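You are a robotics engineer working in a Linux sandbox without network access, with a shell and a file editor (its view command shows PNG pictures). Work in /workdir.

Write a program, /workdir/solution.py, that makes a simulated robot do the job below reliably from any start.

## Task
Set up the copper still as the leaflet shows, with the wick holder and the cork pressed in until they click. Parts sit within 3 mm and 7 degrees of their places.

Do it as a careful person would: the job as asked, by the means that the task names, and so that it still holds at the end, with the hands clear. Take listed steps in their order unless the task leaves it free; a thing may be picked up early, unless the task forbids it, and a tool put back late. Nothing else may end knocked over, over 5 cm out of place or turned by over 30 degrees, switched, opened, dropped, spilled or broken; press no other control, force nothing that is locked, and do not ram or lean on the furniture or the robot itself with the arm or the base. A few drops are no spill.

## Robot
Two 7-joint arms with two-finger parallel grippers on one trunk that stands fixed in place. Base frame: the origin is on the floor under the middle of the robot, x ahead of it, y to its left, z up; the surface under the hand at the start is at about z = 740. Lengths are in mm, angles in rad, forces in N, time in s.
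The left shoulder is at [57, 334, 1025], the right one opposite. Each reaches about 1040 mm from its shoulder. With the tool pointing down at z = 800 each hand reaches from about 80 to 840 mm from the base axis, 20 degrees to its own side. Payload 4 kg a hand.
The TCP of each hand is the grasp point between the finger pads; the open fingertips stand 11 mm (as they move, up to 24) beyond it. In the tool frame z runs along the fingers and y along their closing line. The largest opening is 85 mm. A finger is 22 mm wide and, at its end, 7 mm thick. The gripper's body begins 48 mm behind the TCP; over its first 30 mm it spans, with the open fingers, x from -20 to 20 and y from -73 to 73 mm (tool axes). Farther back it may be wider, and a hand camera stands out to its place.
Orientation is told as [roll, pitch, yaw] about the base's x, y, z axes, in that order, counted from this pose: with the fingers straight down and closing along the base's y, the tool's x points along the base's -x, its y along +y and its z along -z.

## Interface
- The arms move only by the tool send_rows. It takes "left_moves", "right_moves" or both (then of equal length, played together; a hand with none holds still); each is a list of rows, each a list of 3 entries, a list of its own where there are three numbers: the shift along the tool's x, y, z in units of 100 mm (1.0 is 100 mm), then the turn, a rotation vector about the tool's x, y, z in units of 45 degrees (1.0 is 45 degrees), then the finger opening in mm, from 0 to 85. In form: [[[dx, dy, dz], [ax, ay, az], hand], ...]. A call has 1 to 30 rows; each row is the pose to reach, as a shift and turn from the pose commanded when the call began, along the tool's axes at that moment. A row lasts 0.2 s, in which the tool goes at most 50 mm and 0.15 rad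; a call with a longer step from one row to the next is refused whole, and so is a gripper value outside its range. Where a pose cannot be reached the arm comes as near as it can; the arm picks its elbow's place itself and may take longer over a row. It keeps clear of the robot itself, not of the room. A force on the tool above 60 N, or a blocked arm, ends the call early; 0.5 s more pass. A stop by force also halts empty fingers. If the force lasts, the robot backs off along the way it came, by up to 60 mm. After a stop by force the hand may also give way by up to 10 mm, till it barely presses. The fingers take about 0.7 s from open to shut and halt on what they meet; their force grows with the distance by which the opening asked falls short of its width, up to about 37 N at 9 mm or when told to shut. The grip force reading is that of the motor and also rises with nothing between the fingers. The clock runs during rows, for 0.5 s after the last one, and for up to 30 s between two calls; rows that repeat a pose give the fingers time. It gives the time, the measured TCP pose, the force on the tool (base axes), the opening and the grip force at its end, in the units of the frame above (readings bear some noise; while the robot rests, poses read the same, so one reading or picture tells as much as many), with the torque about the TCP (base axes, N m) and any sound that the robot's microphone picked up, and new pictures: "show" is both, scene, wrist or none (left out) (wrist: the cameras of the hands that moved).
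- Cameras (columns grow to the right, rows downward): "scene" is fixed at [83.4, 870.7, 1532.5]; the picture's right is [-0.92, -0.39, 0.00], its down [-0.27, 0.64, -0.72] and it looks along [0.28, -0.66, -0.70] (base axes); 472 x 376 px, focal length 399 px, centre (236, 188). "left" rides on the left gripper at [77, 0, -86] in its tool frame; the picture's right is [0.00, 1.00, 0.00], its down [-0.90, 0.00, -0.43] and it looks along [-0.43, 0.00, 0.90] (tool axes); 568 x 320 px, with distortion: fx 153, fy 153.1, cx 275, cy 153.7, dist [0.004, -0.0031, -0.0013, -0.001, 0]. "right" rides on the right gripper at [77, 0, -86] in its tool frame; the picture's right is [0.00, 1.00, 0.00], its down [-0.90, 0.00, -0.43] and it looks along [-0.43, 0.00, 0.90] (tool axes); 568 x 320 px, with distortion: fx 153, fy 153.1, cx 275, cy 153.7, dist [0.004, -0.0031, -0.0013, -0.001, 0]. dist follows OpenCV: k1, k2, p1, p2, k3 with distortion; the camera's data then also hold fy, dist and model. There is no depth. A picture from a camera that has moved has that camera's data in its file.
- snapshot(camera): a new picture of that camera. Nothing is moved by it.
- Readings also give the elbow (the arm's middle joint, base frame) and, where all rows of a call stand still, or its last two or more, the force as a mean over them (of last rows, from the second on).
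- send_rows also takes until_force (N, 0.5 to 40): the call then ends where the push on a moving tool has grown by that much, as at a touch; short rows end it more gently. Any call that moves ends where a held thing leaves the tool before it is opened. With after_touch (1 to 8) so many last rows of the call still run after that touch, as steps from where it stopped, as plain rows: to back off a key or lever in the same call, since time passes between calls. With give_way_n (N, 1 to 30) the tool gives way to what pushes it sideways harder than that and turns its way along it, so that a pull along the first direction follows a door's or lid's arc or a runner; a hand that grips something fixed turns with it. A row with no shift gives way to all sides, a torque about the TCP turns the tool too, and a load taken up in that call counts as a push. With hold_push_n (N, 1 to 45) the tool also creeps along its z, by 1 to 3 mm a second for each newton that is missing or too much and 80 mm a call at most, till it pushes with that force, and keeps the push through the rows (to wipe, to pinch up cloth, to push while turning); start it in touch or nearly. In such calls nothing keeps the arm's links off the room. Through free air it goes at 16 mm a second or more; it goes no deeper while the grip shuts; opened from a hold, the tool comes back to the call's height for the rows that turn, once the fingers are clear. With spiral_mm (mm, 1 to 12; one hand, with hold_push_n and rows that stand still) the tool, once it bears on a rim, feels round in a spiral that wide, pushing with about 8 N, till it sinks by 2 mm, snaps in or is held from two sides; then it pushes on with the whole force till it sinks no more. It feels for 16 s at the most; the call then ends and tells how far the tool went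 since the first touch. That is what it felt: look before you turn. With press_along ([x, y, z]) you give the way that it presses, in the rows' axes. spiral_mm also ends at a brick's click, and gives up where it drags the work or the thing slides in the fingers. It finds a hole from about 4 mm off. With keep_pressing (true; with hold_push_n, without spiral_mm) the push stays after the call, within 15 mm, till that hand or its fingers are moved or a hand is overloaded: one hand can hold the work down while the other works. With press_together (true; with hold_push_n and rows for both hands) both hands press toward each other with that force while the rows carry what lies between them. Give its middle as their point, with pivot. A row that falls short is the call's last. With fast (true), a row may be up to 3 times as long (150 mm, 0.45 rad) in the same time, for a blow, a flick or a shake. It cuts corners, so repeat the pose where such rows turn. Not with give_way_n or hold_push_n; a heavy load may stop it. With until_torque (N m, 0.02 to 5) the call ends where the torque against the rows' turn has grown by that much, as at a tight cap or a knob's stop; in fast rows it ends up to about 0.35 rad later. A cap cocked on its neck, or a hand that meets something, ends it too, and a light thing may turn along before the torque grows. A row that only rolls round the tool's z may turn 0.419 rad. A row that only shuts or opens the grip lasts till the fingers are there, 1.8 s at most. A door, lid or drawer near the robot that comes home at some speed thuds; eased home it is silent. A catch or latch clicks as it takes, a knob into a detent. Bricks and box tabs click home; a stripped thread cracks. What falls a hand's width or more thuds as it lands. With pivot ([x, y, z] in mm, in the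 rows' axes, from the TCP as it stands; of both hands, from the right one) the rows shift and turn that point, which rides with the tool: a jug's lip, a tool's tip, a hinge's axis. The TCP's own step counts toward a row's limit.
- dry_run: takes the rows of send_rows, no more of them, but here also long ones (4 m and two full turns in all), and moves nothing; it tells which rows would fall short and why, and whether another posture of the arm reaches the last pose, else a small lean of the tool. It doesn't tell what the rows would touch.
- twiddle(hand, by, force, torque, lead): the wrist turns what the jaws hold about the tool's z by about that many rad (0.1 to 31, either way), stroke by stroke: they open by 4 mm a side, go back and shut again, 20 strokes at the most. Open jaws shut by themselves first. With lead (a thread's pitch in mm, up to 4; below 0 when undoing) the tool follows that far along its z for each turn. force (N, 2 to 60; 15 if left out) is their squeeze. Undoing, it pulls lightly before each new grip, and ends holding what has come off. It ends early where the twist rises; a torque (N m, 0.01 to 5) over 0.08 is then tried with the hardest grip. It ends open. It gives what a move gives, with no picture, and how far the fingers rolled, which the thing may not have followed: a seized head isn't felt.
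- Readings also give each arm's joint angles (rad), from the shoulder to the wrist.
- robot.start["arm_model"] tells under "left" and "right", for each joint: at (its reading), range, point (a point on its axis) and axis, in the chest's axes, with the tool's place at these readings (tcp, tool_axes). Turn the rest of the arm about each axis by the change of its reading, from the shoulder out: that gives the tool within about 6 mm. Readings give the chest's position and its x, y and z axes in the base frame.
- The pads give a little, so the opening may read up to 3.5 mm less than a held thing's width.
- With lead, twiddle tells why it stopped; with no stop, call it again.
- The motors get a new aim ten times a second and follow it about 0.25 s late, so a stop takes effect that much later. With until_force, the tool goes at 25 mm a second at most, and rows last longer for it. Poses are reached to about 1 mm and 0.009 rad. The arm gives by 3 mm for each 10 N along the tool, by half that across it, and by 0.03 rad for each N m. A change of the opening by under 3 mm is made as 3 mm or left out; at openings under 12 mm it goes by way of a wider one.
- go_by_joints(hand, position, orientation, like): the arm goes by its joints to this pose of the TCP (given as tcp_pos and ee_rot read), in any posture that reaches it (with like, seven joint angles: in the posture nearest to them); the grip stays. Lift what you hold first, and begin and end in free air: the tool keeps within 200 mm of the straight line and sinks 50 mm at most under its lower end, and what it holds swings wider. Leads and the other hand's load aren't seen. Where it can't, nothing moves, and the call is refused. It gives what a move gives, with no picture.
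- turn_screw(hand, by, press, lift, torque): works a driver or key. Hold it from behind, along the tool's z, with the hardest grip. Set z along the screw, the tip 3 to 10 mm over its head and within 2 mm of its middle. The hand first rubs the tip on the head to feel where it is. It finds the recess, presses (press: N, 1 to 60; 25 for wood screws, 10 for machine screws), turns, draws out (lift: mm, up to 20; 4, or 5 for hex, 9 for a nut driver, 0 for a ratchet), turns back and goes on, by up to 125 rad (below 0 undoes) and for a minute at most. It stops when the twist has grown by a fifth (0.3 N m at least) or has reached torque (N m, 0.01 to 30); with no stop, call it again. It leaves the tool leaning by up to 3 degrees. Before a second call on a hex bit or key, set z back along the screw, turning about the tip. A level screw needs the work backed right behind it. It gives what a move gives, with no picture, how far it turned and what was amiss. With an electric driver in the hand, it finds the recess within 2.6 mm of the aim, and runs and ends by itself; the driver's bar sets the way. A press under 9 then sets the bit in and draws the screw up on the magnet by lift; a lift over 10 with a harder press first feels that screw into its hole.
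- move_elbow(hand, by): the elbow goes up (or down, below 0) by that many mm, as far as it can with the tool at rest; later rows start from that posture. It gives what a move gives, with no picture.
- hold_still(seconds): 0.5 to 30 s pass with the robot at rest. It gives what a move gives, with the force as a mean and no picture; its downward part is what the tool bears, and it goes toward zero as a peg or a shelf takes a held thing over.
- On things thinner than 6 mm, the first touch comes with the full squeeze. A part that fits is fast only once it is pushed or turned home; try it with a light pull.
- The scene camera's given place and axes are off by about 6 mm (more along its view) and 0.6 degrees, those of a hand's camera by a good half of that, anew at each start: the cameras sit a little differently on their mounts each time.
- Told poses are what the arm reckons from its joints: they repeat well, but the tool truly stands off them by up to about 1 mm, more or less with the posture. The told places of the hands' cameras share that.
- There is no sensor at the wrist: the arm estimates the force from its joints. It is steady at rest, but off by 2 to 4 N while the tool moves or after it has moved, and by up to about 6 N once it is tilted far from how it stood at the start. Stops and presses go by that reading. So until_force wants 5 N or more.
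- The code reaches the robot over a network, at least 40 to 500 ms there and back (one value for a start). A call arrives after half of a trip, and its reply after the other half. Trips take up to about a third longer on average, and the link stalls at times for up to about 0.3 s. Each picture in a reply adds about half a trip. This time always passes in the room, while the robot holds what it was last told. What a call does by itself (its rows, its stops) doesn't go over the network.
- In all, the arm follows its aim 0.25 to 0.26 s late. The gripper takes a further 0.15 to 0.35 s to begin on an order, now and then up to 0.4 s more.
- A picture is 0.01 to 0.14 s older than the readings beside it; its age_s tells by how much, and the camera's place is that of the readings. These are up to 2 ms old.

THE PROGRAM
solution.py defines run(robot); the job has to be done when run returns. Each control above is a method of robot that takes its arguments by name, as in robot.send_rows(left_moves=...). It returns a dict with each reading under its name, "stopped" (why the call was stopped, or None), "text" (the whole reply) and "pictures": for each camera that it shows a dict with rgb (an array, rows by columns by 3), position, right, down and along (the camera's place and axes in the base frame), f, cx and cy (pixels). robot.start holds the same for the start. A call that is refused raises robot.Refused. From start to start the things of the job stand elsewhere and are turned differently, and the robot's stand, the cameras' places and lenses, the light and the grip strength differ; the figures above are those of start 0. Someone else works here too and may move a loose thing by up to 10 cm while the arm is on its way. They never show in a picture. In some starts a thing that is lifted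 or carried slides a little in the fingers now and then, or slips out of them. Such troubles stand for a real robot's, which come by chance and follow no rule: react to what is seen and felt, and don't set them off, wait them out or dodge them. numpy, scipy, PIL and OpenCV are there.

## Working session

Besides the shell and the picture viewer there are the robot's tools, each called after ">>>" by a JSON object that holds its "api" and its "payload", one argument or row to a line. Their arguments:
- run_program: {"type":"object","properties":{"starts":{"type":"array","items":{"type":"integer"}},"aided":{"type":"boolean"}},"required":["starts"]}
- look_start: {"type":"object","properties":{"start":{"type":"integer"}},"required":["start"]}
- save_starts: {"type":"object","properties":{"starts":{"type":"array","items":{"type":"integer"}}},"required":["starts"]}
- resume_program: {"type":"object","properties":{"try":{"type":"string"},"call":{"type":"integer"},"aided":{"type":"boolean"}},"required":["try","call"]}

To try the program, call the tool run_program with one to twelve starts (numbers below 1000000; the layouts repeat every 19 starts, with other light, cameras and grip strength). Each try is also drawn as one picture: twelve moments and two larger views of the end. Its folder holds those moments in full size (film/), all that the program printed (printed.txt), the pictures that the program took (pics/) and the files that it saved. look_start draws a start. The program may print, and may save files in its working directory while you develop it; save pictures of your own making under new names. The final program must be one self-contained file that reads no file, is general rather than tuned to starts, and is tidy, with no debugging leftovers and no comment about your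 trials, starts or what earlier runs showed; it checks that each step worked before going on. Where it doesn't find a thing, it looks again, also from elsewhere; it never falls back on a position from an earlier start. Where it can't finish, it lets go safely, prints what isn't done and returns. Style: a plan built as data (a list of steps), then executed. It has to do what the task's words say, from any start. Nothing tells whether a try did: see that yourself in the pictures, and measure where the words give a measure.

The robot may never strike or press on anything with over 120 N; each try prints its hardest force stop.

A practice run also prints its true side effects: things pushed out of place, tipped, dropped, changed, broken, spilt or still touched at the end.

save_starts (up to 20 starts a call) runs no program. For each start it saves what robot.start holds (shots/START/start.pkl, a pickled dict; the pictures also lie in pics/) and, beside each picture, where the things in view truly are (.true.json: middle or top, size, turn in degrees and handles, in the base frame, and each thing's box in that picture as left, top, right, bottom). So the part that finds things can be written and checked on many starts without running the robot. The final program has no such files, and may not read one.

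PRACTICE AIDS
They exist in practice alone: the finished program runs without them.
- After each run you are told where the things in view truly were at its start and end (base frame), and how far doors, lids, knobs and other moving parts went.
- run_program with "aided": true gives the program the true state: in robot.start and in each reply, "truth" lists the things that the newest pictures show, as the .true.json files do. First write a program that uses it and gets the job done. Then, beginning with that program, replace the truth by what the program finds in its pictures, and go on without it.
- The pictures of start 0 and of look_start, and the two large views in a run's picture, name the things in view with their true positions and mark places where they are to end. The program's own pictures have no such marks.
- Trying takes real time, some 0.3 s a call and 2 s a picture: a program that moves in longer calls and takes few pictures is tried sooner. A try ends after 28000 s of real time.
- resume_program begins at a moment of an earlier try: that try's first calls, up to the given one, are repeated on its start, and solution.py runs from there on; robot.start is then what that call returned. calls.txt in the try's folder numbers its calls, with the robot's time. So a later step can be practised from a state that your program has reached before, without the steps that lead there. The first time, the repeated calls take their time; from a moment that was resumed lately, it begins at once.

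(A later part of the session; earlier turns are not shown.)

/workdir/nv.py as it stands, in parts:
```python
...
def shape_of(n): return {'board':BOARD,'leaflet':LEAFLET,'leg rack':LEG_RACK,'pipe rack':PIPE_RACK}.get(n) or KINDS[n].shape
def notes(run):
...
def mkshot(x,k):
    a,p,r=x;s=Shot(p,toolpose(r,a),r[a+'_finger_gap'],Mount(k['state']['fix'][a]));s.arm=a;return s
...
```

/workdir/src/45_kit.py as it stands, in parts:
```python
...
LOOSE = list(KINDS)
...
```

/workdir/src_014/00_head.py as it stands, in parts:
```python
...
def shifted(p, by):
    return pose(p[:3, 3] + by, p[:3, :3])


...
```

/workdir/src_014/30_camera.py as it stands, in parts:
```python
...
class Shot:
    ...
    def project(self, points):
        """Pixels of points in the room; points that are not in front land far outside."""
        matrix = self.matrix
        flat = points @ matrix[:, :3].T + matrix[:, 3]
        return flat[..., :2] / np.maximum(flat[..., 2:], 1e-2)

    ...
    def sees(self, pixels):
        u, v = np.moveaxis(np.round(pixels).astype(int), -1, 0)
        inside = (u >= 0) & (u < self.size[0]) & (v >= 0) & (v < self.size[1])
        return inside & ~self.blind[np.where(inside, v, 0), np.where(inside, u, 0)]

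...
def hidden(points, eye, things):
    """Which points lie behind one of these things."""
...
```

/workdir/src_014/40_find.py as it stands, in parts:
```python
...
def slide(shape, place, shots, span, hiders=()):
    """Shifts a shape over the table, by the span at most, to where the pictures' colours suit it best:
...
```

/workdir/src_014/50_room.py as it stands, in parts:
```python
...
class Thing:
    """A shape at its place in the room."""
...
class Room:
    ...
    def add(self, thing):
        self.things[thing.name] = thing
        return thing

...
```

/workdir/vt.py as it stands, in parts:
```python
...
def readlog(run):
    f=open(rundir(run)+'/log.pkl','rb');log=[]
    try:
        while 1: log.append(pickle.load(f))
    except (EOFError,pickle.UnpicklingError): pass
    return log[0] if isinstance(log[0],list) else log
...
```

```bash
cd /workdir && for k in 5 14 18; do awk '/STEP/{p=($3=="cork"||$3=="wick"||$3=="tripod"||$3=="coil")} p' runs/014_start$k/notes.txt | grep -E "STEP|plan|insert|push|spiral|press|inspect|parent" | cut -c1-230; done
```

```text
124 STEP wick holder
129 parent lamp [ 0.5 -0.1]
131 plan  right [2.3 0.4 1.7] tilts [18.0 72.0] w 17.4 32.4 32.4
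141 insert err [-0.2  0.0] left 2.8 [-3.0 -1.2  3.3] [ 46.0 -19.0  42.0] True
143 push [-0.3  0.1  2.7] [-4.1 -1.8  7.8] 3 []
145 spiral [ 5.7 -2.4  0.7] [-8.2  0.6  8.6] 17 ['the right tool went since the first touch: [6.0, -2.5, -2.1]']
147 push20 [ 3.0 -1.9 -3.6] [-16.0   1.3  20.3] ['heard: snap']
154 press -0.3 -1.4 [-11.3  -3.0  37.6] ["stopped in row 11 (right hand): the force on the tool changed by as much as was asked; the commanded pose now lies on the row's line, as far along as the tool got"] []
160 inspect 0.49 moved [-0.6 -0.1] off [ 3.4 -2.3 -0.2] tilt 0.5
272 STEP tripod
276 plan  left [1.1 0.1 0.0] tilts [14.0 14.0] w 56.4 71.4 71.4
286 insert err [-0.1  0.4] left 3.8 [-1.4 -0.6 -4.0] [ 12.0 -18.0  -9.0] True
288 push [ 0.8  0.2 -0.3] [-2.0  0.8  5.9] 3 []
295 inspect 0.64 moved [1.1 0.1] off [2.5 0.3 1.7] tilt 1.5
365 STEP coil
370 parent can [-0.5  1.6]
372 plan  right [1.2 0.9 2.0] tilts [20.0 86.0] w 17.6 32.6 32.6
382 insert err [0.2 0.2] left -0.1 [-3.7 -0.9  4.7] [54.0 28.0 54.0] True
389 inspect 0.7 moved [-0.4 -0.2] off [-0.9  1.2 -0.4] tilt 0.3
518 STEP cork
520 parent pipe [ 1.2 -2.1]
522 plan  right [1.0 0.0 0.3] tilts [0.0 0.0] w 19 34 34
532 insert err [0.1 0.4] left -4.0 [ 1.1 -0.7  3.5] [13.0 25.0 -2.0] False
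534 push20 [-0.0  0.5 -8.8] [-0.9 -1.0 20.0] []
541 press -5.0 -6.4 [-3.5 -3.5 38.0] ["stopped in row 12 (right hand): the force on the tool changed by as much as was asked; the commanded pose now lies on the row's line, as far along as the tool got"] ['heard: snap']
546 inspect 0.67 moved [-0.2 -0.1] off [ 1.2 -1.5 -1.6] tilt 0.7
122 STEP wick holder
127 plan relay left [1.3 0.1 0.0] tilts [4.0 4.0] w 17.4 32.4 32.4
143 parent lamp [ 0.1 -0.3]
145 plan  right [2.3 0.4 1.6] tilts [18.0 72.0] w 17.4 32.4 32.4
155 insert err [0.5 0.4] left 3.8 [ 0.7  2.0 -1.6] [-71.0 -18.0 -27.0] True
157 push [0.0 0.5 1.1] [0.1 2.6 7.2] 3 []
159 push20 [ 0.5  0.9 -2.4] [-2.8  1.7 19.2] ['heard: snap']
166 press 0.3 -0.6 [-13.1  -2.9  39.4] ["stopped in row 12 (right hand): the force on the tool changed by as much as was asked; the commanded pose now lies on the row's line, as far along as the tool got"] []
171 inspect 0.75 moved [-0.7 -0.2] off [ 0.3 -0.1 -0.3] tilt 0.8
284 STEP tripod
288 plan  left [1.1 0.0 0.0] tilts [0.0 0.0] w 56.4 71.4 71.4
298 insert err [ 0.3 -0.4] left 5.6 [ 1.9 -0.8  0.2] [ 6.0 44.0 11.0] True
300 push [ 0.5 -0.5  5.4] [0.5 0.2 6.1] 3 []
302 spiral [ 0.6 -1.4 -0.1] [0.1 0.5 0.9] 9 ['the left tool went since the first touch: [0.2, -0.7, -5.7]', 'stopped in row 10 (left hand): it sank and bears again, or is held from two sides; the commanded pose is now the measured
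309 inspect 0.63 moved [-0.1 -0.2] off [ 1.2 -1.9  1.5] tilt 1.5
374 STEP coil
376 parent can [1.5 1.0]
378 plan  right [0.9 0.3 0.8] tilts [33.0 57.0] w 17.6 32.6 32.6
388 insert err [0.1 0.0] left 1.8 [0.9 2.6 1.1] [-22.0  11.0 -33.0] True
395 inspect 0.68 moved [ 0.2 -0.2] off [1.6 1.3 0.2] tilt 0.4
509 STEP cork
511 parent pipe [ 1.2 -0.4]
513 plan  right [1.0 0.2 0.4] tilts [0.0 0.0] w 19 34 34
523 insert err [ 0.3 -0.0] left -4.5 [0.0 1.8 0.3] [-19.0   4.0  23.0] False
525 push20 [ 0.1  0.5 -7.4] [-3.1  0.7 19.4] ['heard: snap']
532 press -5.1 -5.3 [-4.1 -0.7 37.9] [] []
537 inspect 0.69 moved [ 0.2 -0.7] off [ 1.8 -0.4 -1.4] tilt 0.4
126 STEP wick holder
132 plan relay right [2.0 0.5 0.0] tilts [0.0 0.0] w 24.6 39.6 39.6
149 parent lamp [0.7 0.7]
151 plan  left [2.3 0.6 1.7] tilts [18.0 72.0] w 17.4 32.4 32.4
161 insert err [-0.6  0.5] left 3.1 [-1.3  3.1  1.2] [-10.0   2.0 -58.0] True
163 push [-0.5  0.4  2.1] [-4.0  4.1  8.0] 4 []
165 push20 [-0.6  0.1 -3.6] [-4.7  3.3 21.1] ['heard: snap']
172 press -1.0 -1.1 [-9.9  7.2 38.1] ["stopped in row 12 (left hand): the force on the tool changed by as much as was asked; the commanded pose now lies on the row's line, as far along as the tool got"] []
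177 inspect 0.74 moved [ 0.2 -1.3] off [ 0.6 -0.2  0.2] tilt 0.5
287 STEP tripod
291 plan  left [1.1 0.1 0.1] tilts [14.0 14.0] w 56.4 71.4 71.4
301 insert err [ 0.3 -0.1] left 5.4 [1.1 1.4 0.5] [-30.0  13.0   3.0] True
303 push [ 0.5 -0.4  5.1] [0.4 2.1 6.8] 4 []
305 spiral [ 0.5 -0.1 -0.2] [1.5 0.7 2.2] 4 ['the left tool went since the first touch: [-0.1, 0.4, -5.5]', 'stopped in row 10 (left hand): it sank and bears again, or is held from two sides; the commanded pose is now the measured
312 inspect 0.68 moved [-1.2  4.1] off [-0.7  2.8  1.7] tilt 2.1
382 STEP coil
385 parent can [ 1.7 -1.7]
387 plan  right [0.8 0.7 3.1] tilts [20.0 86.0] w 17.6 32.6 32.6
398 insert err [-0.6 -0.5] left 1.1 [1.6 1.9 3.3] [25.0 32.0 -8.0] True
405 inspect 0.64 moved [-0.1  0.2] off [ 1.0 -2.3 -1.5] tilt 0.5
516 STEP cork
521 parent pipe [1.8 4.1]
524 plan  left [1.0 0.2 0.2] tilts [0.0 0.0] w 19 34 34
535 insert err [-0.1  0.1] left 1.5 [0.2 0.8 2.2] [ 0.0 -1.0 -3.0] True
537 push20 [ 0.4 -1.1  0.1] [-0.2  0.2 19.8] []
544 press -4.4 -5.8 [-5.5  6.8 39.1] [] ['heard: snap']
549 inspect 0.66 moved [-1.2 -2.8] off [ 1.5  0.1 -2.0] tilt 0.7
```

```bash
cd /workdir && ls runs/014_start18 runs/014_start18/film | head -40; cat runs/014_start18/printed.txt | tail -30; grep -E "STEP|parent|inspect" runs/014_start18/notes.txt | cut -c1-120
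```

```text
runs/014_start18:
calls.txt
film
film.png
log.pkl
notes.txt
pics
printed.txt
solution.py

runs/014_start18/film:
00_0s.png
01_45s.png
02_84s.png
03_111s.png
04_194s.png
05_275s.png
06_392s.png
07_538s.png
08_741s.png
09_866s.png
10_1013s.png
11_1148s.png
78 END survey cpu 35 set()
569 END cpu 78 t 1146.7
78 STEP lamp
103 inspect 0.69 moved [-0.6  0.5] off [0.4 0.8 0.1] tilt 1.1
103 STEP flask
126 inspect 0.67 moved [-0.4 -0.2] off [0.0 0.1 1.3] tilt 0.4
126 STEP wick holder
149 parent lamp [0.7 0.7]
177 inspect 0.74 moved [ 0.2 -1.3] off [ 0.6 -0.2  0.2] tilt 0.5
177 STEP funnel
179 parent flask [ 0.4 -0.2]
198 inspect 0.89 moved [-0.7 -0.0] off [-0.2  0.1  1.4] tilt 1.4
198 STEP first leg
222 inspect 0.57 moved [-0.5  0.8] off [0.1 0.8 0.9] tilt 0.9
222 STEP second leg
242 inspect 0.61 moved [-0.5  0.5] off [-0.1  1.1  1.1] tilt 0.8
242 STEP third leg
263 inspect 0.62 moved [0.3 0.6] off [0.5 0.5 0.7] tilt 0.5
263 STEP trivet
287 inspect 0.62 moved [-1.5  0.7] off [-1.4  0.2  1.6] tilt 0.8
287 STEP tripod
312 inspect 0.68 moved [-1.2  4.1] off [-0.7  2.8  1.7] tilt 2.1
312 STEP boiler
314 parent trivet [ 0.1 -0.3]
333 inspect 0.66 moved [0.1 0.6] off [0.5 0.6 1.3] tilt 0.9
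333 STEP can
338 parent tripod [ 0.3 -0.6]
359 inspect 0.67 moved [ 0.3 -0.9] off [ 0.3 -1.7  0.5] tilt 1.1
359 STEP sieve
361 parent boiler [ 1.5 -0.6]
382 inspect 0.64 moved [0.7 1.3] off [ 2.3  0.7 -0.2] tilt 2.7
382 STEP coil
385 parent can [ 1.7 -1.7]
405 inspect 0.64 moved [-0.1  0.2] off [ 1.0 -2.3 -1.5] tilt 0.5
405 STEP column
407 parent boiler [ 1.7 -0.5]
426 inspect 0.64 moved [-0.7 -0.0] off [0.7 0.0 1.7] tilt 0.7
426 STEP lid
428 parent coil [ 1.2 -1.5]
446 inspect 0.73 moved [ 0.9 -0.7] off [ 2.6 -1.9  0.9] tilt 0.5
446 STEP basket
451 parent column [0.1 1.0]
471 inspect 0.58 moved [ 0.8 -2.0] off [ 0.8 -0.9  4.5] tilt 0.2
471 STEP dome
476 parent column [ 1.3 -0.1]
494 inspect 0.74 moved [-0.4  0.0] off [ 1.3  0.5 -2.1] tilt 0.5
494 STEP pipe
496 parent dome [1.9 0.5]
498 parent coil [ 2.9 -0.2]
516 inspect 0.64 moved [-0.3  0.7] off [ 1.7  0.8 -2.0] tilt 0.3
516 STEP cork
521 parent pipe [1.8 4.1]
549 inspect 0.66 moved [-1.2 -2.8] off [ 1.5  0.1 -2.0] tilt 0.7
549 STEP thermometer
551 parent cork [ 2.0 -0.5]
569 inspect 0.78 moved [ 0.3 -0.6] off [ 2.5 -1.3 -4.9] tilt 2.4
```

```bash
cd /workdir && cat > t39.py <<'E'
from nv import *
import collections
C=collections.Counter()
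for run in ('014_start5','013_start20'):
  for n,k,r in readlog(run):
    if n!='note' and 'heard' in r.get('text',''): print(n,[x for x in r if not x.startswith(('left','right'))],r.get('heard'),r['stopped'])
# presence of loose things in all empty-handed shots after the survey
R=collections.defaultdict(list)
for run in ('014_start5','014_start14','014_start18'):
    N,log=notes(run);done=set()
    for n,kw,pics in N:
        if kw['what']=='STEP': done.add(kw['line'].split(None,2)[2])
        if kw['what']=='sight' and kw['state']:
            s=mkshot(pics[-1],kw);T=[Thing(k,shape_of(k),p) for k,p in kw['state']['things'].items()]
            for t in T:
                if t.name in LOOSE and t.name not in done and s.sees(s.project(t.body.points[::7])).mean()>.9:
                    way=s.eye-t.middle;px=t.shape.reach*153/np.linalg.norm(way)
                    if way[2]/np.linalg.norm(way)>.55 and px>7:
                        oth=[o for o in T if o is not t]
                        if hidden(t.body.points[::7],s.eye,oth).mean()<.3:
                            away=Thing(t.name,t.shape,shifted(t.pose,np.array([60,30,0])))
                            R[t.name].append((slide(t.shape,t.pose,[s],4,oth)[0],slide(t.shape,away.pose,[s],4,oth)[0],px))
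for k,l in R.items(): l=np.array(l);print(k,len(l),np.percentile(l[:,0],[0,5,50]),np.percentile(l[:,1],[50,90]))
E
python3 t39.py
```

```text
send_rows ['stopped', 'text', 't', 'chest position', 'chest axes', 'heard', 'pictures', 'real', 'tag'] snap None
send_rows ['stopped', 'text', 't', 'chest position', 'chest axes', 'heard', 'pictures', 'real', 'tag'] snap None
send_rows ['stopped', 'text', 't', 'the left tool went since the first touch', 'chest position', 'chest axes', 'heard', 'stopped in row 10 (left hand)', 'pictures', 'real', 'tag'] snap stopped in row 10 (left hand): it sank and bears again, or is held from two sides; the commanded pose is now the measured one
send_rows ['stopped', 'text', 't', 'chest position', 'chest axes', 'heard', 'pictures', 'real', 'tag'] thud None
basket 13 [0.49 0.49 0.57] [-0.09 -0.06]
wick holder 2 [0.59 0.59 0.59] [-0.07 -0.07]
funnel 2 [0.58 0.58 0.59] [-0.48 -0.07]
thermometer 33 [0.31 0.38 0.59] [-0.06  0.15]
cork 18 [0.2  0.32 0.46] [-0.06  0.24]
boiler 6 [0.28 0.28 0.38] [-0.19 -0.14]
column 9 [0.49 0.49 0.54] [-0.13 -0.03]
can 1 [0.46 0.46 0.46] [-0.08 -0.08]
dome 24 [0.44 0.46 0.52] [-0.13 -0.07]
lid 6 [0.5  0.51 0.61] [-0.14 -0.09]
tripod 1 [0.38 0.38 0.38] [-0.1 -0.1]
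sieve 3 [0.65 0.65 0.71] [-0.09 -0.09]
```

```bash
cd /workdir && cat cl.py | head -20; python3 cl.py 014_start14 155 168; python3 cl.py 014_start14 523 533
```

```text
# python3 cl.py RUN from to : list calls
from vt import *
log=readlog(sys.argv[1]);n=0;lo,hi=int(sys.argv[2]),int(sys.argv[3])
np.set_printoptions(precision=1,floatmode='fixed')
for name,k,r in log:
    if name=='note':
        if lo<=n<=hi and (len(sys.argv)>4 or k['what']!='hold'): print('   #',k['line'][:130])
        continue
    n+=name!='start'
    if lo<=n<=hi and name!='snapshot':
        h='left' if 'left_moves' in k or k.get('hand')=='left' else 'right';rows=k.get(h+'_moves',[])
        print(n,name[:6],h[0],len(rows),{a:b for a,b in k.items() if a in('until_force','hold_push_n','spiral_mm')},(np.array(rows[-1][0])*100 if rows else ''),'->',np.array(r[h+'_tcp_pos']),'F',np.array(r[h+'_force']),'g',r[h+'_finger_gap'],'t',r['t'],(r['stopped'] or '')[:45],[l for l in r['text'].split('\n') if l.startswith('heard') or 'reach' in l])
155 send_r r 12 {'until_force': 6} [-14.2   0.0   4.7] -> [580.3 -76.0 809.2] F [ 0.7  2.0 -1.6] g 18.0 t 301.5 stopped in row 10 (right hand): the force on  []
   # 155 insert err [0.5 0.4] left 3.8 [ 0.7  2.0 -1.6] [-71.0 -18.0 -27.0] True
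157 send_r r 10 {'hold_push_n': 8} [0.0 0.0 0.0] -> [579.8 -75.9 806.5] F [0.1 2.6 7.2] g 18.0 t 304.5  []
   # 157 push [0.0 0.5 1.1] [0.1 2.6 7.2] 3 []
159 send_r r 10 {'hold_push_n': 20} [0.0 0.0 0.0] -> [580.3 -75.5 803.0] F [-2.8  1.7 19.2] g 18.0 t 307.4  ['heard: snap']
   # 159 push20 [ 0.5  0.9 -2.4] [-2.8  1.7 19.2] ['heard: snap']
161 send_r r 1 {} [0.0 0.0 0.0] -> [580.1 -75.5 803.1] F [ 0.5  2.0 -2.7] g 32.3 t 309.4  []
162 send_r r 3 {} [ 36.1  -0.1 -11.0] -> [580.1 -76.2 827.8] F [ 0.9  0.8 -2.4] g 32.3 t 310.8  []
163 go_by_ r 0 {}  -> [580.4 -75.9 830.8] F [ 0.8  0.9 -2.8] g 32.3 t 311.8  []
164 send_r r 13 {} [16.2  0.2 17.3] -> [593.7 -92.2 841.5] F [-1.8  2.7 -1.3] g 0.0 t 315.4  []
165 send_r r 12 {'until_force': 7} [ 0.0  0.0 23.0] -> [593.9 -92.1 826.8] F [-0.9  1.6 -0.4] g 0.0 t 318.3 stopped in row 12 (right hand): the force on  []
166 send_r r 10 {'hold_push_n': 38} [0.0 0.0 0.0] -> [594.9 -91.7 825.9] F [-13.1  -2.9  39.4] g 0.0 t 321.0  []
   # 166 press 0.3 -0.6 [-13.1  -2.9  39.4] ["stopped in row 12 (right hand): the force on the tool changed by as much as was asked; th
167 send_r r 3 {} [  0.1  -0.3 -35.7] -> [594.2 -92.1 836.5] F [ 0.0  1.8 -1.2] g 0.0 t 322.4  []
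168 go_by_ r 0 {}  -> [594.6 -91.9 841.8] F [-1.0  1.6 -1.6] g 0.0 t 323.2  []
523 send_r r 12 {'until_force': 6} [ 0.0  0.0 15.0] -> [ 593.6  -92.8 1033.8] F [0.0 1.8 0.3] g 18.5 t 909.8  []
   # 523 insert err [ 0.3 -0.0] left -4.5 [0.0 1.8 0.3] [-19.0   4.0  23.0] False
525 send_r r 10 {'hold_push_n': 20} [0.0 0.0 0.0] -> [ 593.4  -92.3 1030.9] F [-3.1  0.7 19.4] g 18.5 t 912.8  ['heard: snap']
   # 525 push20 [ 0.1  0.5 -7.4] [-3.1  0.7 19.4] ['heard: snap']
527 send_r r 1 {} [0.0 0.0 0.0] -> [ 593.3  -92.4 1030.8] F [-0.2  2.1  0.1] g 34.3 t 914.7  []
528 send_r r 3 {} [  0.4  -0.2 -37.6] -> [ 593.7  -92.8 1054.2] F [-0.1  2.1 -1.5] g 34.3 t 916.0  []
529 go_by_ r 0 {}  -> [ 593.3  -91.7 1059.2] F [ 0.0  2.5 -1.6] g 34.3 t 916.9  []
530 send_r r 1 {} [ 0.4 -0.5 -4.6] -> [ 593.5  -91.9 1063.4] F [-0.2  1.6 -0.7] g 0.0 t 918.3  []
531 send_r r 12 {'until_force': 7} [ 0.0  0.0 23.0] -> [ 593.6  -91.6 1043.3] F [0.6 1.7 3.9] g 0.0 t 921.4  []
532 send_r r 10 {'hold_push_n': 38} [0.0 0.0 0.0] -> [ 593.5  -91.7 1043.1] F [-4.1 -0.7 37.9] g 0.0 t 924.1  []
   # 532 press -5.1 -5.3 [-4.1 -0.7 37.9] [] []
533 send_r r 3 {} [  1.0  -0.1 -40.9] -> [ 594.2  -91.0 1054.4] F [-0.3  2.3 -2.1] g 0.0 t 925.4  []
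```

```bash
cd /workdir && wc -l src/*.py && cat mk.sh && cat src/00_head.py src/10_shape.py src/25_gripper.py src/30_camera.py
```

```text
   81 src/00_head.py
  154 src/10_shape.py
   85 src/20_models.py
   34 src/25_gripper.py
  161 src/30_camera.py
  209 src/40_find.py
   82 src/45_kit.py
   92 src/50_room.py
  354 src/60_hand.py
   81 src/65_search.py
  122 src/70_survey.py
  201 src/75_grasp.py
   33 src/80_plan.py
  230 src/85_build.py
 1919 total
#!/bin/bash
cd /workdir; cat src/*.py dev/rec.py "$@" > solution.py; python3 -m py_compile solution.py
"""Sets up the copper still as its leaflet shows.

Lengths are in mm and angles in rad.  A pose is a 4 x 4 matrix.  The file goes
from shapes, over seeing and moving, to the plan (PLAN) and its execution (run).
"""
import itertools
from dataclasses import dataclass, field, replace
from functools import cached_property, lru_cache
from operator import itemgetter

import cv2
import numpy as np
from scipy.spatial import cKDTree
from scipy.spatial.transform import Rotation

TABLE = 740.0
UP = np.array([0.0, 0.0, 1.0])
first = itemgetter(0)


# ---------------------------------------------------------------- poses

def unit(v):
    v = np.asarray(v, float)
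    return v / np.maximum(np.linalg.norm(v, axis=-1, keepdims=True), 1e-12)


def wrap(angle, period=2 * np.pi):
    return (angle + period / 2) % period - period / 2


def turn(vector):
    return cv2.Rodrigues(np.asarray(vector, float))[0]


def turn_vector(rotation):
    return Rotation.from_matrix(rotation).as_rotvec()


def pose(position=(0, 0, 0), rotation=None, yaw=0.0):
    result = np.eye(4)
    result[:3, :3] = turn(UP * yaw) if rotation is None else rotation
    result[:3, 3] = position
    return result


def inverse(p):
    return pose(-p[:3, :3].T @ p[:3, 3], p[:3, :3].T)


def carry(p, points):
    return np.asarray(points, float) @ p[:3, :3].T + p[:3, 3]


def shifted(p, by):
    return pose(p[:3, 3] + by, p[:3, :3])


def yaw_of(p):
    return np.arctan2(p[1, 0], p[0, 0])


def heading_of(tool):
    """The yaw of a tool, as tool_axes takes it."""
    return np.arctan2(-tool[0, 1], tool[1, 1])


def tilt_of(p):
    return np.arccos(np.clip(p[2, 2], -1, 1))


def across(axis):
    """Two unit vectors at right angles to the axis and to each other."""
    one = unit(np.cross([0, 1, 0] if abs(axis[1]) < 0.9 else [1, 0, 0], axis))
    return one, np.cross(axis, one)


def tool_axes(yaw, lean=0.0):
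    """The tool's axes; with a lean above 0 the fingers point along the yaw."""
    return turn(UP * yaw) @ turn([0, -lean, 0]) @ np.diag([-1.0, 1.0, -1.0])


# ---------------------------------------------------------------- shapes

GREEN, WOOD, COPPER, BRASS, IRON, STEEL, WHITE, BLUE, PURPLE, HOLE = range(10)
SHINY = (COPPER, BRASS, STEEL)


def mirrors_table(rays, normals, up):
    """Where a shiny face with these normals shows the table rather than its own colour."""
    return (rays - 2 * (rays * normals).sum(-1, keepdims=True) * normals) @ up < -0.05


@dataclass
class Lathe:
    """A turned surface: rows (radius, height, material of the face that follows),
    outward along the underside, up the outside and inward over the top."""
    rows: list
    origin: tuple = (0, 0, 0)
    axis: tuple = (0, 0, 1)
    exact: bool = True      # False: only a stand-in for the true surface, with no edges to fit


@dataclass
class Block:
    low: tuple
    high: tuple
    material: int


def rod(start, end, radius, material):
    along = np.subtract(end, start)
    length = np.linalg.norm(along)
    return Lathe([(radius, 0, material), (radius, length, material)], np.array(start, float), along / length)


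def skin(low, high, step):
    """Points on the faces of a box, a step apart at most."""
    ticks = [np.linspace(a, b, int((b - a) / step) + 2) for a, b in zip(low, high)]
    grid = np.stack(np.meshgrid(*ticks), -1).reshape(-1, 3)
    return grid[((grid == low) | (grid == high)).any(1)]


class Shape:
    """Turned surfaces and blocks in a frame of their own."""

    def __init__(self, *pieces):
        self.lathes = [p for p in pieces if isinstance(p, Lathe)]
        self.blocks = [p for p in pieces if isinstance(p, Block)]
        faces = []
        for lathe in self.lathes:
            axis = unit(lathe.axis)
            for (r0, z0, material), (r1, z1, _) in zip(lathe.rows, lathe.rows[1:]):
                faces.append([*(lathe.origin + axis * z0), *axis, r0, r1 - r0, (z1 - z0) or 2e-3, material])
        faces = np.array(faces).reshape(-1, 10)
        self.base, self.axis = faces[:, :3], faces[:, 3:6]
        self.radius, self.widening, self.rise = faces[:, 6:9].T
        self.materials = np.r_[faces[:, 9], [b.material for b in self.blocks], -1].astype(int)
        self.points = self._surface(3.0)
        self.middle = (self.points.min(0) + self.points.max(0)) / 2
        self.reach = np.linalg.norm(self.points - self.middle, axis=1).max()

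    def _surface(self, step):
        clouds = []
        for base, axis, r, dr, dz in zip(self.base, self.axis, self.radius, self.widening, self.rise):
            e1, e2 = across(axis)
            for s in np.linspace(0, 1, int(np.hypot(dr, dz) / step) + 2):
                a = np.linspace(0, 2 * np.pi, int(6.3 * (r + s * dr) / step) + 1, endpoint=False)[:, None]
                clouds.append(base + axis * s * dz + (r + s * dr) * (np.cos(a) * e1 + np.sin(a) * e2))
        for block in self.blocks:
            clouds.append(skin(block.low, block.high, max(step, np.linalg.norm(np.subtract(block.high, block.low)) / 55)))
        cloud = np.vstack(clouds)
        return cloud[np.unique(np.round(cloud / (0.7 * step)), axis=0, return_index=True)[1]]

    def cast(self, eye, rays):
        """Distance to and number of the face that each unit ray meets first (inf and -1 for none)."""
        offset = eye - self.base
        oz, dz = (offset * self.axis).sum(1), rays @ self.axis.T
        slope = self.widening / self.rise
        r0 = self.radius + slope * oz
        a = 1 - dz ** 2 * (1 + slope ** 2)
        b = rays @ offset.T - dz * (oz + slope * r0)
        c = (offset ** 2).sum(1) - oz ** 2 - r0 ** 2
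        with np.errstate(all="ignore"):
            root = np.sqrt(b * b - a * c)
            hits = np.full(a.shape, np.inf)
            for t in ((-b - root) / a, (-b + root) / a):
                s = (oz + t * dz) / self.rise
                hits = np.where((s >= 0) & (s <= 1) & (t > 0) & (t < hits), t, hits)
            columns = [hits]
            for block in self.blocks:
                t0, t1 = (block.low - eye) / rays, (block.high - eye) / rays
                enter, leave = np.minimum(t0, t1).max(1), np.maximum(t0, t1).min(1)
                columns.append(np.where((enter <= leave) & (enter > 0), enter, np.inf)[:, None])
        hits = np.hstack(columns)
        distance = hits.min(1)
        return distance, np.where(np.isfinite(distance), hits.argmin(1), -1)

    def normals(self, points, faces):
        """The outward normals at points on turned faces."""
        faces = np.clip(faces, 0, len(self.base) - 1)
        offsets, axes = points - self.base[faces], self.axis[faces]
        outward = unit(offsets - axes * (offsets * axes).sum(1, keepdims=True))
        return unit(outward * self.rise[faces, None] - axes * self.widening[faces, None])

    def outline(self, eye, up, step):
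        """Points on the creases and the contour that face the eye, the lines' ways there,
        and how plainly they show (up to 1)."""
        points, ways, plain = [], [], []

        def line(start, end, how_plain=1.0):
            count = max(1, int(np.linalg.norm(end - start) / step))
            points.append(start + np.outer((np.arange(count) + 0.5) / count, end - start))
            ways.append(np.tile(unit(end - start), (count, 1)))
            plain.append(np.full(count, how_plain))

        for lathe in (lathe for lathe in self.lathes if lathe.exact):
            axis = unit(lathe.axis)
            e1, e2 = across(axis)
            rows = np.array(lathe.rows, float)
            local = np.array([e1, e2, axis]) @ (eye - lathe.origin)
            away, bearing = np.hypot(local[0], local[1]) + 1e-9, np.arctan2(local[1], local[0])
            run = unit(np.diff(rows[:, :2], axis=0))
            limit = run[:, 1] * rows[:-1, 0] + run[:, 0] * (local[2] - rows[:-1, 1])
            for i, (r, z, material) in enumerate(rows):
                if r > 0.5 and 0 < i < len(run):
                    a = np.linspace(0, 2 * np.pi, max(8, int(6.3 * r / step)), endpoint=False)
                    facing = [run[k, 1] * away * np.cos(a - bearing) > limit[k] for k in (i - 1, i)]
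                    crease = run[i - 1] @ run[i] < 0.75 or rows[i - 1, 2] != material
                    shows = (facing[0] | facing[1]) if crease else (facing[0] != facing[1])
                    out = np.outer(np.cos(a[shows]), e1) + np.outer(np.sin(a[shows]), e2)
                    points.append(lathe.origin + axis * z + r * out)
                    ways.append(np.outer(np.cos(a[shows]), e2) - np.outer(np.sin(a[shows]), e1))
                    rays, bright = unit(points[-1] - eye), False
                    for k, seen in zip((i - 1, i), facing):
                        normals = out * run[k, 1] - axis * run[k, 0]
                        dim = mirrors_table(rays, normals, up) if rows[k, 2] in SHINY else normals @ up < 0.2
                        bright = bright | (seen[shows] & ~dim)
                    plain.append(np.where(bright, 1.0, 0.25))
                if i < len(run) and run[i, 1] > 0 and abs(limit[i]) < run[i, 1] * away:
                    for side in (-1, 1):
                        a = bearing + side * np.arccos(limit[i] / (run[i, 1] * away))
                        out = np.cos(a) * e1 + np.sin(a) * e2
                        line(*(lathe.origin + axis * h + out * q for q, h, _ in rows[i:i + 2]),
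                             0.6 if material in SHINY else 1.0)
        for block in self.blocks:
            (x0, y0, _), (x1, y1, top) = block.low, block.high
            corners = np.array([[x0, y0, top], [x1, y0, top], [x1, y1, top], [x0, y1, top]], float)
            for i in range(4):
                line(corners[i - 1], corners[i])
        points, ways, plain = np.vstack(points), np.vstack(ways), np.concatenate(plain)
        distance = np.linalg.norm(points - eye, axis=1)
        shows = self.cast(eye, unit(points - eye))[0] > distance - 1.5
        return points[shows], ways[shows], plain[shows]



# ---------------------------------------------------------------- the gripper

CAMERA_AT = np.array([77.0, 0.0, -86.0])
PAD = 11.0      # half the width of a finger


def fingertip(gap):
    """How far the fingertips stand beyond the TCP at this opening."""
    return np.sqrt(57.15 ** 2 - (gap / 2 - 4.9) ** 2) - 32


def finger_boxes(gap):
    """Boxes (low and high corner, in the tool's frame) round the fingers and their links."""
    g, t = gap / 2, fingertip(gap)
    one = np.array([[(-PAD, g, t - 20), (PAD, g + 7.5, t)],
                    [(-PAD, g, t - 38), (PAD, g + 13, t - 20)],
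                    [(-19.5, g + 1, t - 46), (19.5, g + 24, t - 36)],
                    [(-19.5, max(g - 12, 0), t - 58), (19.5, g + 32, t - 46)],
                    [(-19.5, 0, -95), (19.5, max(g + 32, 62), t - 58)]])
    other = one * [1, -1, 1]
    other[:, :, 1] = other[:, ::-1, 1]
    return np.vstack([one, other])


HAND_BOXES = np.array([[(-38, -43, -150), (38, 43, -64)],       # the gripper's body
                       [(-54, -20, -128), (-38, 20, -78)],      # its plug
                       [(38, -22, -128), (102, 22, -76)],       # its camera
                       [(-46, -48, -190), (90, 48, -140)]])     # the wrist's flange


def corners(boxes):
    return boxes[:, list(itertools.product((0, 1), repeat=3)), [0, 1, 2]]


# ---------------------------------------------------------------- pictures

GAMMA = 2.2


@dataclass
class Mount:
    """What has to be added to the told place and axes of a hand camera (in its own axes)."""
    fix: np.ndarray = field(default_factory=lambda: np.eye(4))


class Shot:
    """A picture of a hand camera, freed of distortion, with what maps between it and the room."""

    def __init__(self, picture, tool, gap, mount):
        self.tool, self.mount = tool, mount
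        axes = np.array([picture["right"], picture["down"], picture["along"]], float).T
        self.told = pose(picture["position"], Rotation.from_matrix(axes).as_matrix())
        self.lens = np.array([[picture["f"], 0, picture["cx"]],
                              [0, picture.get("fy", picture["f"]), picture["cy"]], [0, 0, 1]], float)
        self.size = picture["rgb"].shape[1::-1]
        maps = cv2.initUndistortRectifyMap(self.lens, np.array(picture.get("dist", np.zeros(5)), float), None,
                                           self.lens, self.size, cv2.CV_32FC2)[0]
        self.rgb = sample(np.ascontiguousarray(picture["rgb"]), maps, cv2.INTER_CUBIC)
        self.blind = ((maps < 2) | (maps > np.subtract(self.size, 3))).any(2)
        self.blind |= self.cover(carry(tool, corners(np.vstack([finger_boxes(gap), HAND_BOXES[:1]]))), 2)

    @cached_property
    def materials(self):
        return materials_in(self)

    @cached_property
    def light(self):
        """The picture in amounts of light, in which a blurred edge lies where the sharp one does."""
        return cv2.GaussianBlur((self.rgb.astype(np.float32) / 255) ** GAMMA, (0, 0), 0.6)

    @property
    def camera(self):
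        return self.told @ self.mount.fix

    @property
    def eye(self):
        return self.camera[:3, 3]

    @property
    def matrix(self):
        return self.lens @ inverse(self.camera)[:3]

    def project(self, points):
        """Pixels of points in the room; points that are not in front land far outside."""
        matrix = self.matrix
        flat = points @ matrix[:, :3].T + matrix[:, 3]
        return flat[..., :2] / np.maximum(flat[..., 2:], 1e-2)

    def rays(self, pixels):
        return unit((pixels @ np.eye(2, 3) + UP) @ (self.camera[:3, :3] @ np.linalg.inv(self.lens)).T)

    def sees(self, pixels):
        u, v = np.moveaxis(np.round(pixels).astype(int), -1, 0)
        inside = (u >= 0) & (u < self.size[0]) & (v >= 0) & (v < self.size[1])
        return inside & ~self.blind[np.where(inside, v, 0), np.where(inside, u, 0)]

    def cover(self, clouds, margin):
        """The pixels that the convex hulls of these clouds of points take up."""
        mask = np.zeros(self.size[::-1], np.uint8)
        for cloud in clouds:
            cloud = cloud[carry(inverse(self.camera), cloud)[:, 2] > 8]
            if len(cloud):
                cv2.fillConvexPoly(mask, cv2.convexHull(np.round(self.project(cloud)).astype(np.int32)), 1)
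        return cv2.dilate(mask, np.ones((2 * margin + 1,) * 2, np.uint8)) > 0


def disc(radius):
    return cv2.getStructuringElement(cv2.MORPH_ELLIPSE, (2 * int(radius + 0.5) + 1,) * 2)


def sample(image, pixels, how=cv2.INTER_LINEAR):
    return cv2.remap(image, pixels.astype(np.float32), None, how, borderMode=cv2.BORDER_REPLICATE)


# ---------------------------------------------------------------- fitting shapes to edges

def hidden(points, eye, things):
    """Which points lie behind one of these things."""
    distances, rays = np.linalg.norm(points - eye, axis=1), unit(points - eye)
    behind = np.zeros(len(points), bool)
    for thing in things:
        close = np.linalg.norm(np.cross(rays, thing.middle - eye), axis=1) < thing.shape.reach
        if close.any():
            met = thing.shape.cast(carry(inverse(thing.pose), eye), rays[close] @ thing.pose[:3, :3])[0]
            behind[close] |= met < distances[close] - 1.5
    return behind


def edges_near(shot, shape, place, spread, hiders=()):
    """For the shape's outline in one picture: its points in the room, their normals in the picture,
    how far along these the likeliest edge lies (pixels), how strong it is, and how plain it should be."""
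    eye = carry(inverse(place), shot.eye)
    step = 2.0 * np.linalg.norm(eye - shape.middle) / shot.lens[0, 0]
    points, ways, plain = shape.outline(eye, place[2, :3], max(step, shape.reach / 60))
    points, ways = carry(place, points), ways @ place[:3, :3].T
    keep = shot.sees(shot.project(points)) & (points[:, 2] > TABLE + 0.5)
    keep &= ~hidden(points, shot.eye, hiders)
    points, ways, plain = points[keep], ways[keep], plain[keep]
    pixels = shot.project(points)
    if not len(points):
        return points, pixels, plain, plain, plain
    normals = unit(shot.project(points + 0.1 * ways) - pixels)[:, ::-1] * [1, -1]
    offsets = np.arange(-2.5 * spread - 1, 2.5 * spread + 1.01, 0.25)
    colours = sample(shot.light, pixels[:, None] + offsets[:, None] * normals[:, None], cv2.INTER_CUBIC)
    slope = np.linalg.norm(colours[:, 4:] - colours[:, :-4], axis=2)
    before, here, after = slope[:, :-2], slope[:, 1:-1], slope[:, 2:]
    peak = (here >= before) & (here > after)
    found = offsets[3:-3] + 0.125 * (after - before) / np.maximum(2 * here - before - after, 1e-3)
    grey = np.maximum(colours[:, 3:-3].mean(2), 0.004)
    level = GAMMA * grey * (0.1 + 0.024 * grey ** (-1 / GAMMA))
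    strength = here ** 2 / (here ** 2 + level ** 2)
    liking = peak * strength * np.exp(-0.5 * (found / spread) ** 2)
    best = np.arange(len(points)), liking.argmax(1)
    return points, normals, np.where(peak[best], found[best], 0), (peak * strength)[best], plain


def moved(place, motion, centre):
    """The pose after a shift motion[:3] and a turn motion[3:] about the centre."""
    rotation = turn(motion[3:])
    return pose(centre + rotation @ (place[:3, 3] - centre) + motion[:3], rotation @ place[:3, :3])


def pixel_rates(shot, points, normals, centre):
    """How fast each point moves along its normal with the six parts of a motion about the centre."""
    here = shot.project(points)
    rates = np.stack([((shot.project(points + 0.01 * e) - here) * normals).sum(1) * 100 for e in np.eye(3)], 1)
    return np.hstack([rates, np.cross(points - centre, rates)])


def fit(shape, place, shots, slack, hiders=(), spreads=(3, 2, 1.5, 1, 1), frame=None, mount=None):
    """Moves a shape till its outline lies on the pictures' edges; returns its pose and the share of
    the outline that does.  slack: how far it is likely to be off along and about the axes of the frame
    (the room's if left out).  With a mount, the camera's seat on the hand is corrected as well."""
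    axes, centre = (np.eye(3), carry(place, shape.middle)) if frame is None else (frame[:3, :3], frame[:3, 3])
    slack = np.r_[slack, [8, 8, 8, 0.01, 0.01, 0.01] if mount else np.zeros(6)]
    to_room = np.kron(np.eye(2), axes)
    state, support = np.zeros(12), 0.0
    for spread in spreads:
        now = moved(place, to_room @ (state * slack)[:6], centre)
        normal, pull, found, count = np.eye(12), -state, 0.0, 1e-9
        for shot in shots:
            points, normals, misses, trust, plain = edges_near(shot, shape, now, spread, hiders)
            rates = np.hstack([pixel_rates(shot, points, normals, centre) @ to_room,
                               -pixel_rates(shot, points, normals, shot.eye) @ np.kron(np.eye(2), shot.camera[:3, :3])])
            rates *= slack
            weights = (trust * plain) ** 2 / (1 + (misses / (0.7 * spread)) ** 2)
            normal, pull = normal + rates.T @ (rates * weights[:, None]), pull + rates.T @ (weights * misses)
            found, count = found + (trust * np.exp(-0.5 * misses ** 2)) @ plain ** 2, count + plain @ plain
        change = np.linalg.solve(normal, pull)
        state, support = state + change, found / count
        if mount:
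            mount.fix = mount.fix @ pose((change * slack)[6:9], turn((change * slack)[9:]))
    return moved(place, to_room @ (state * slack)[:6], centre), support
```

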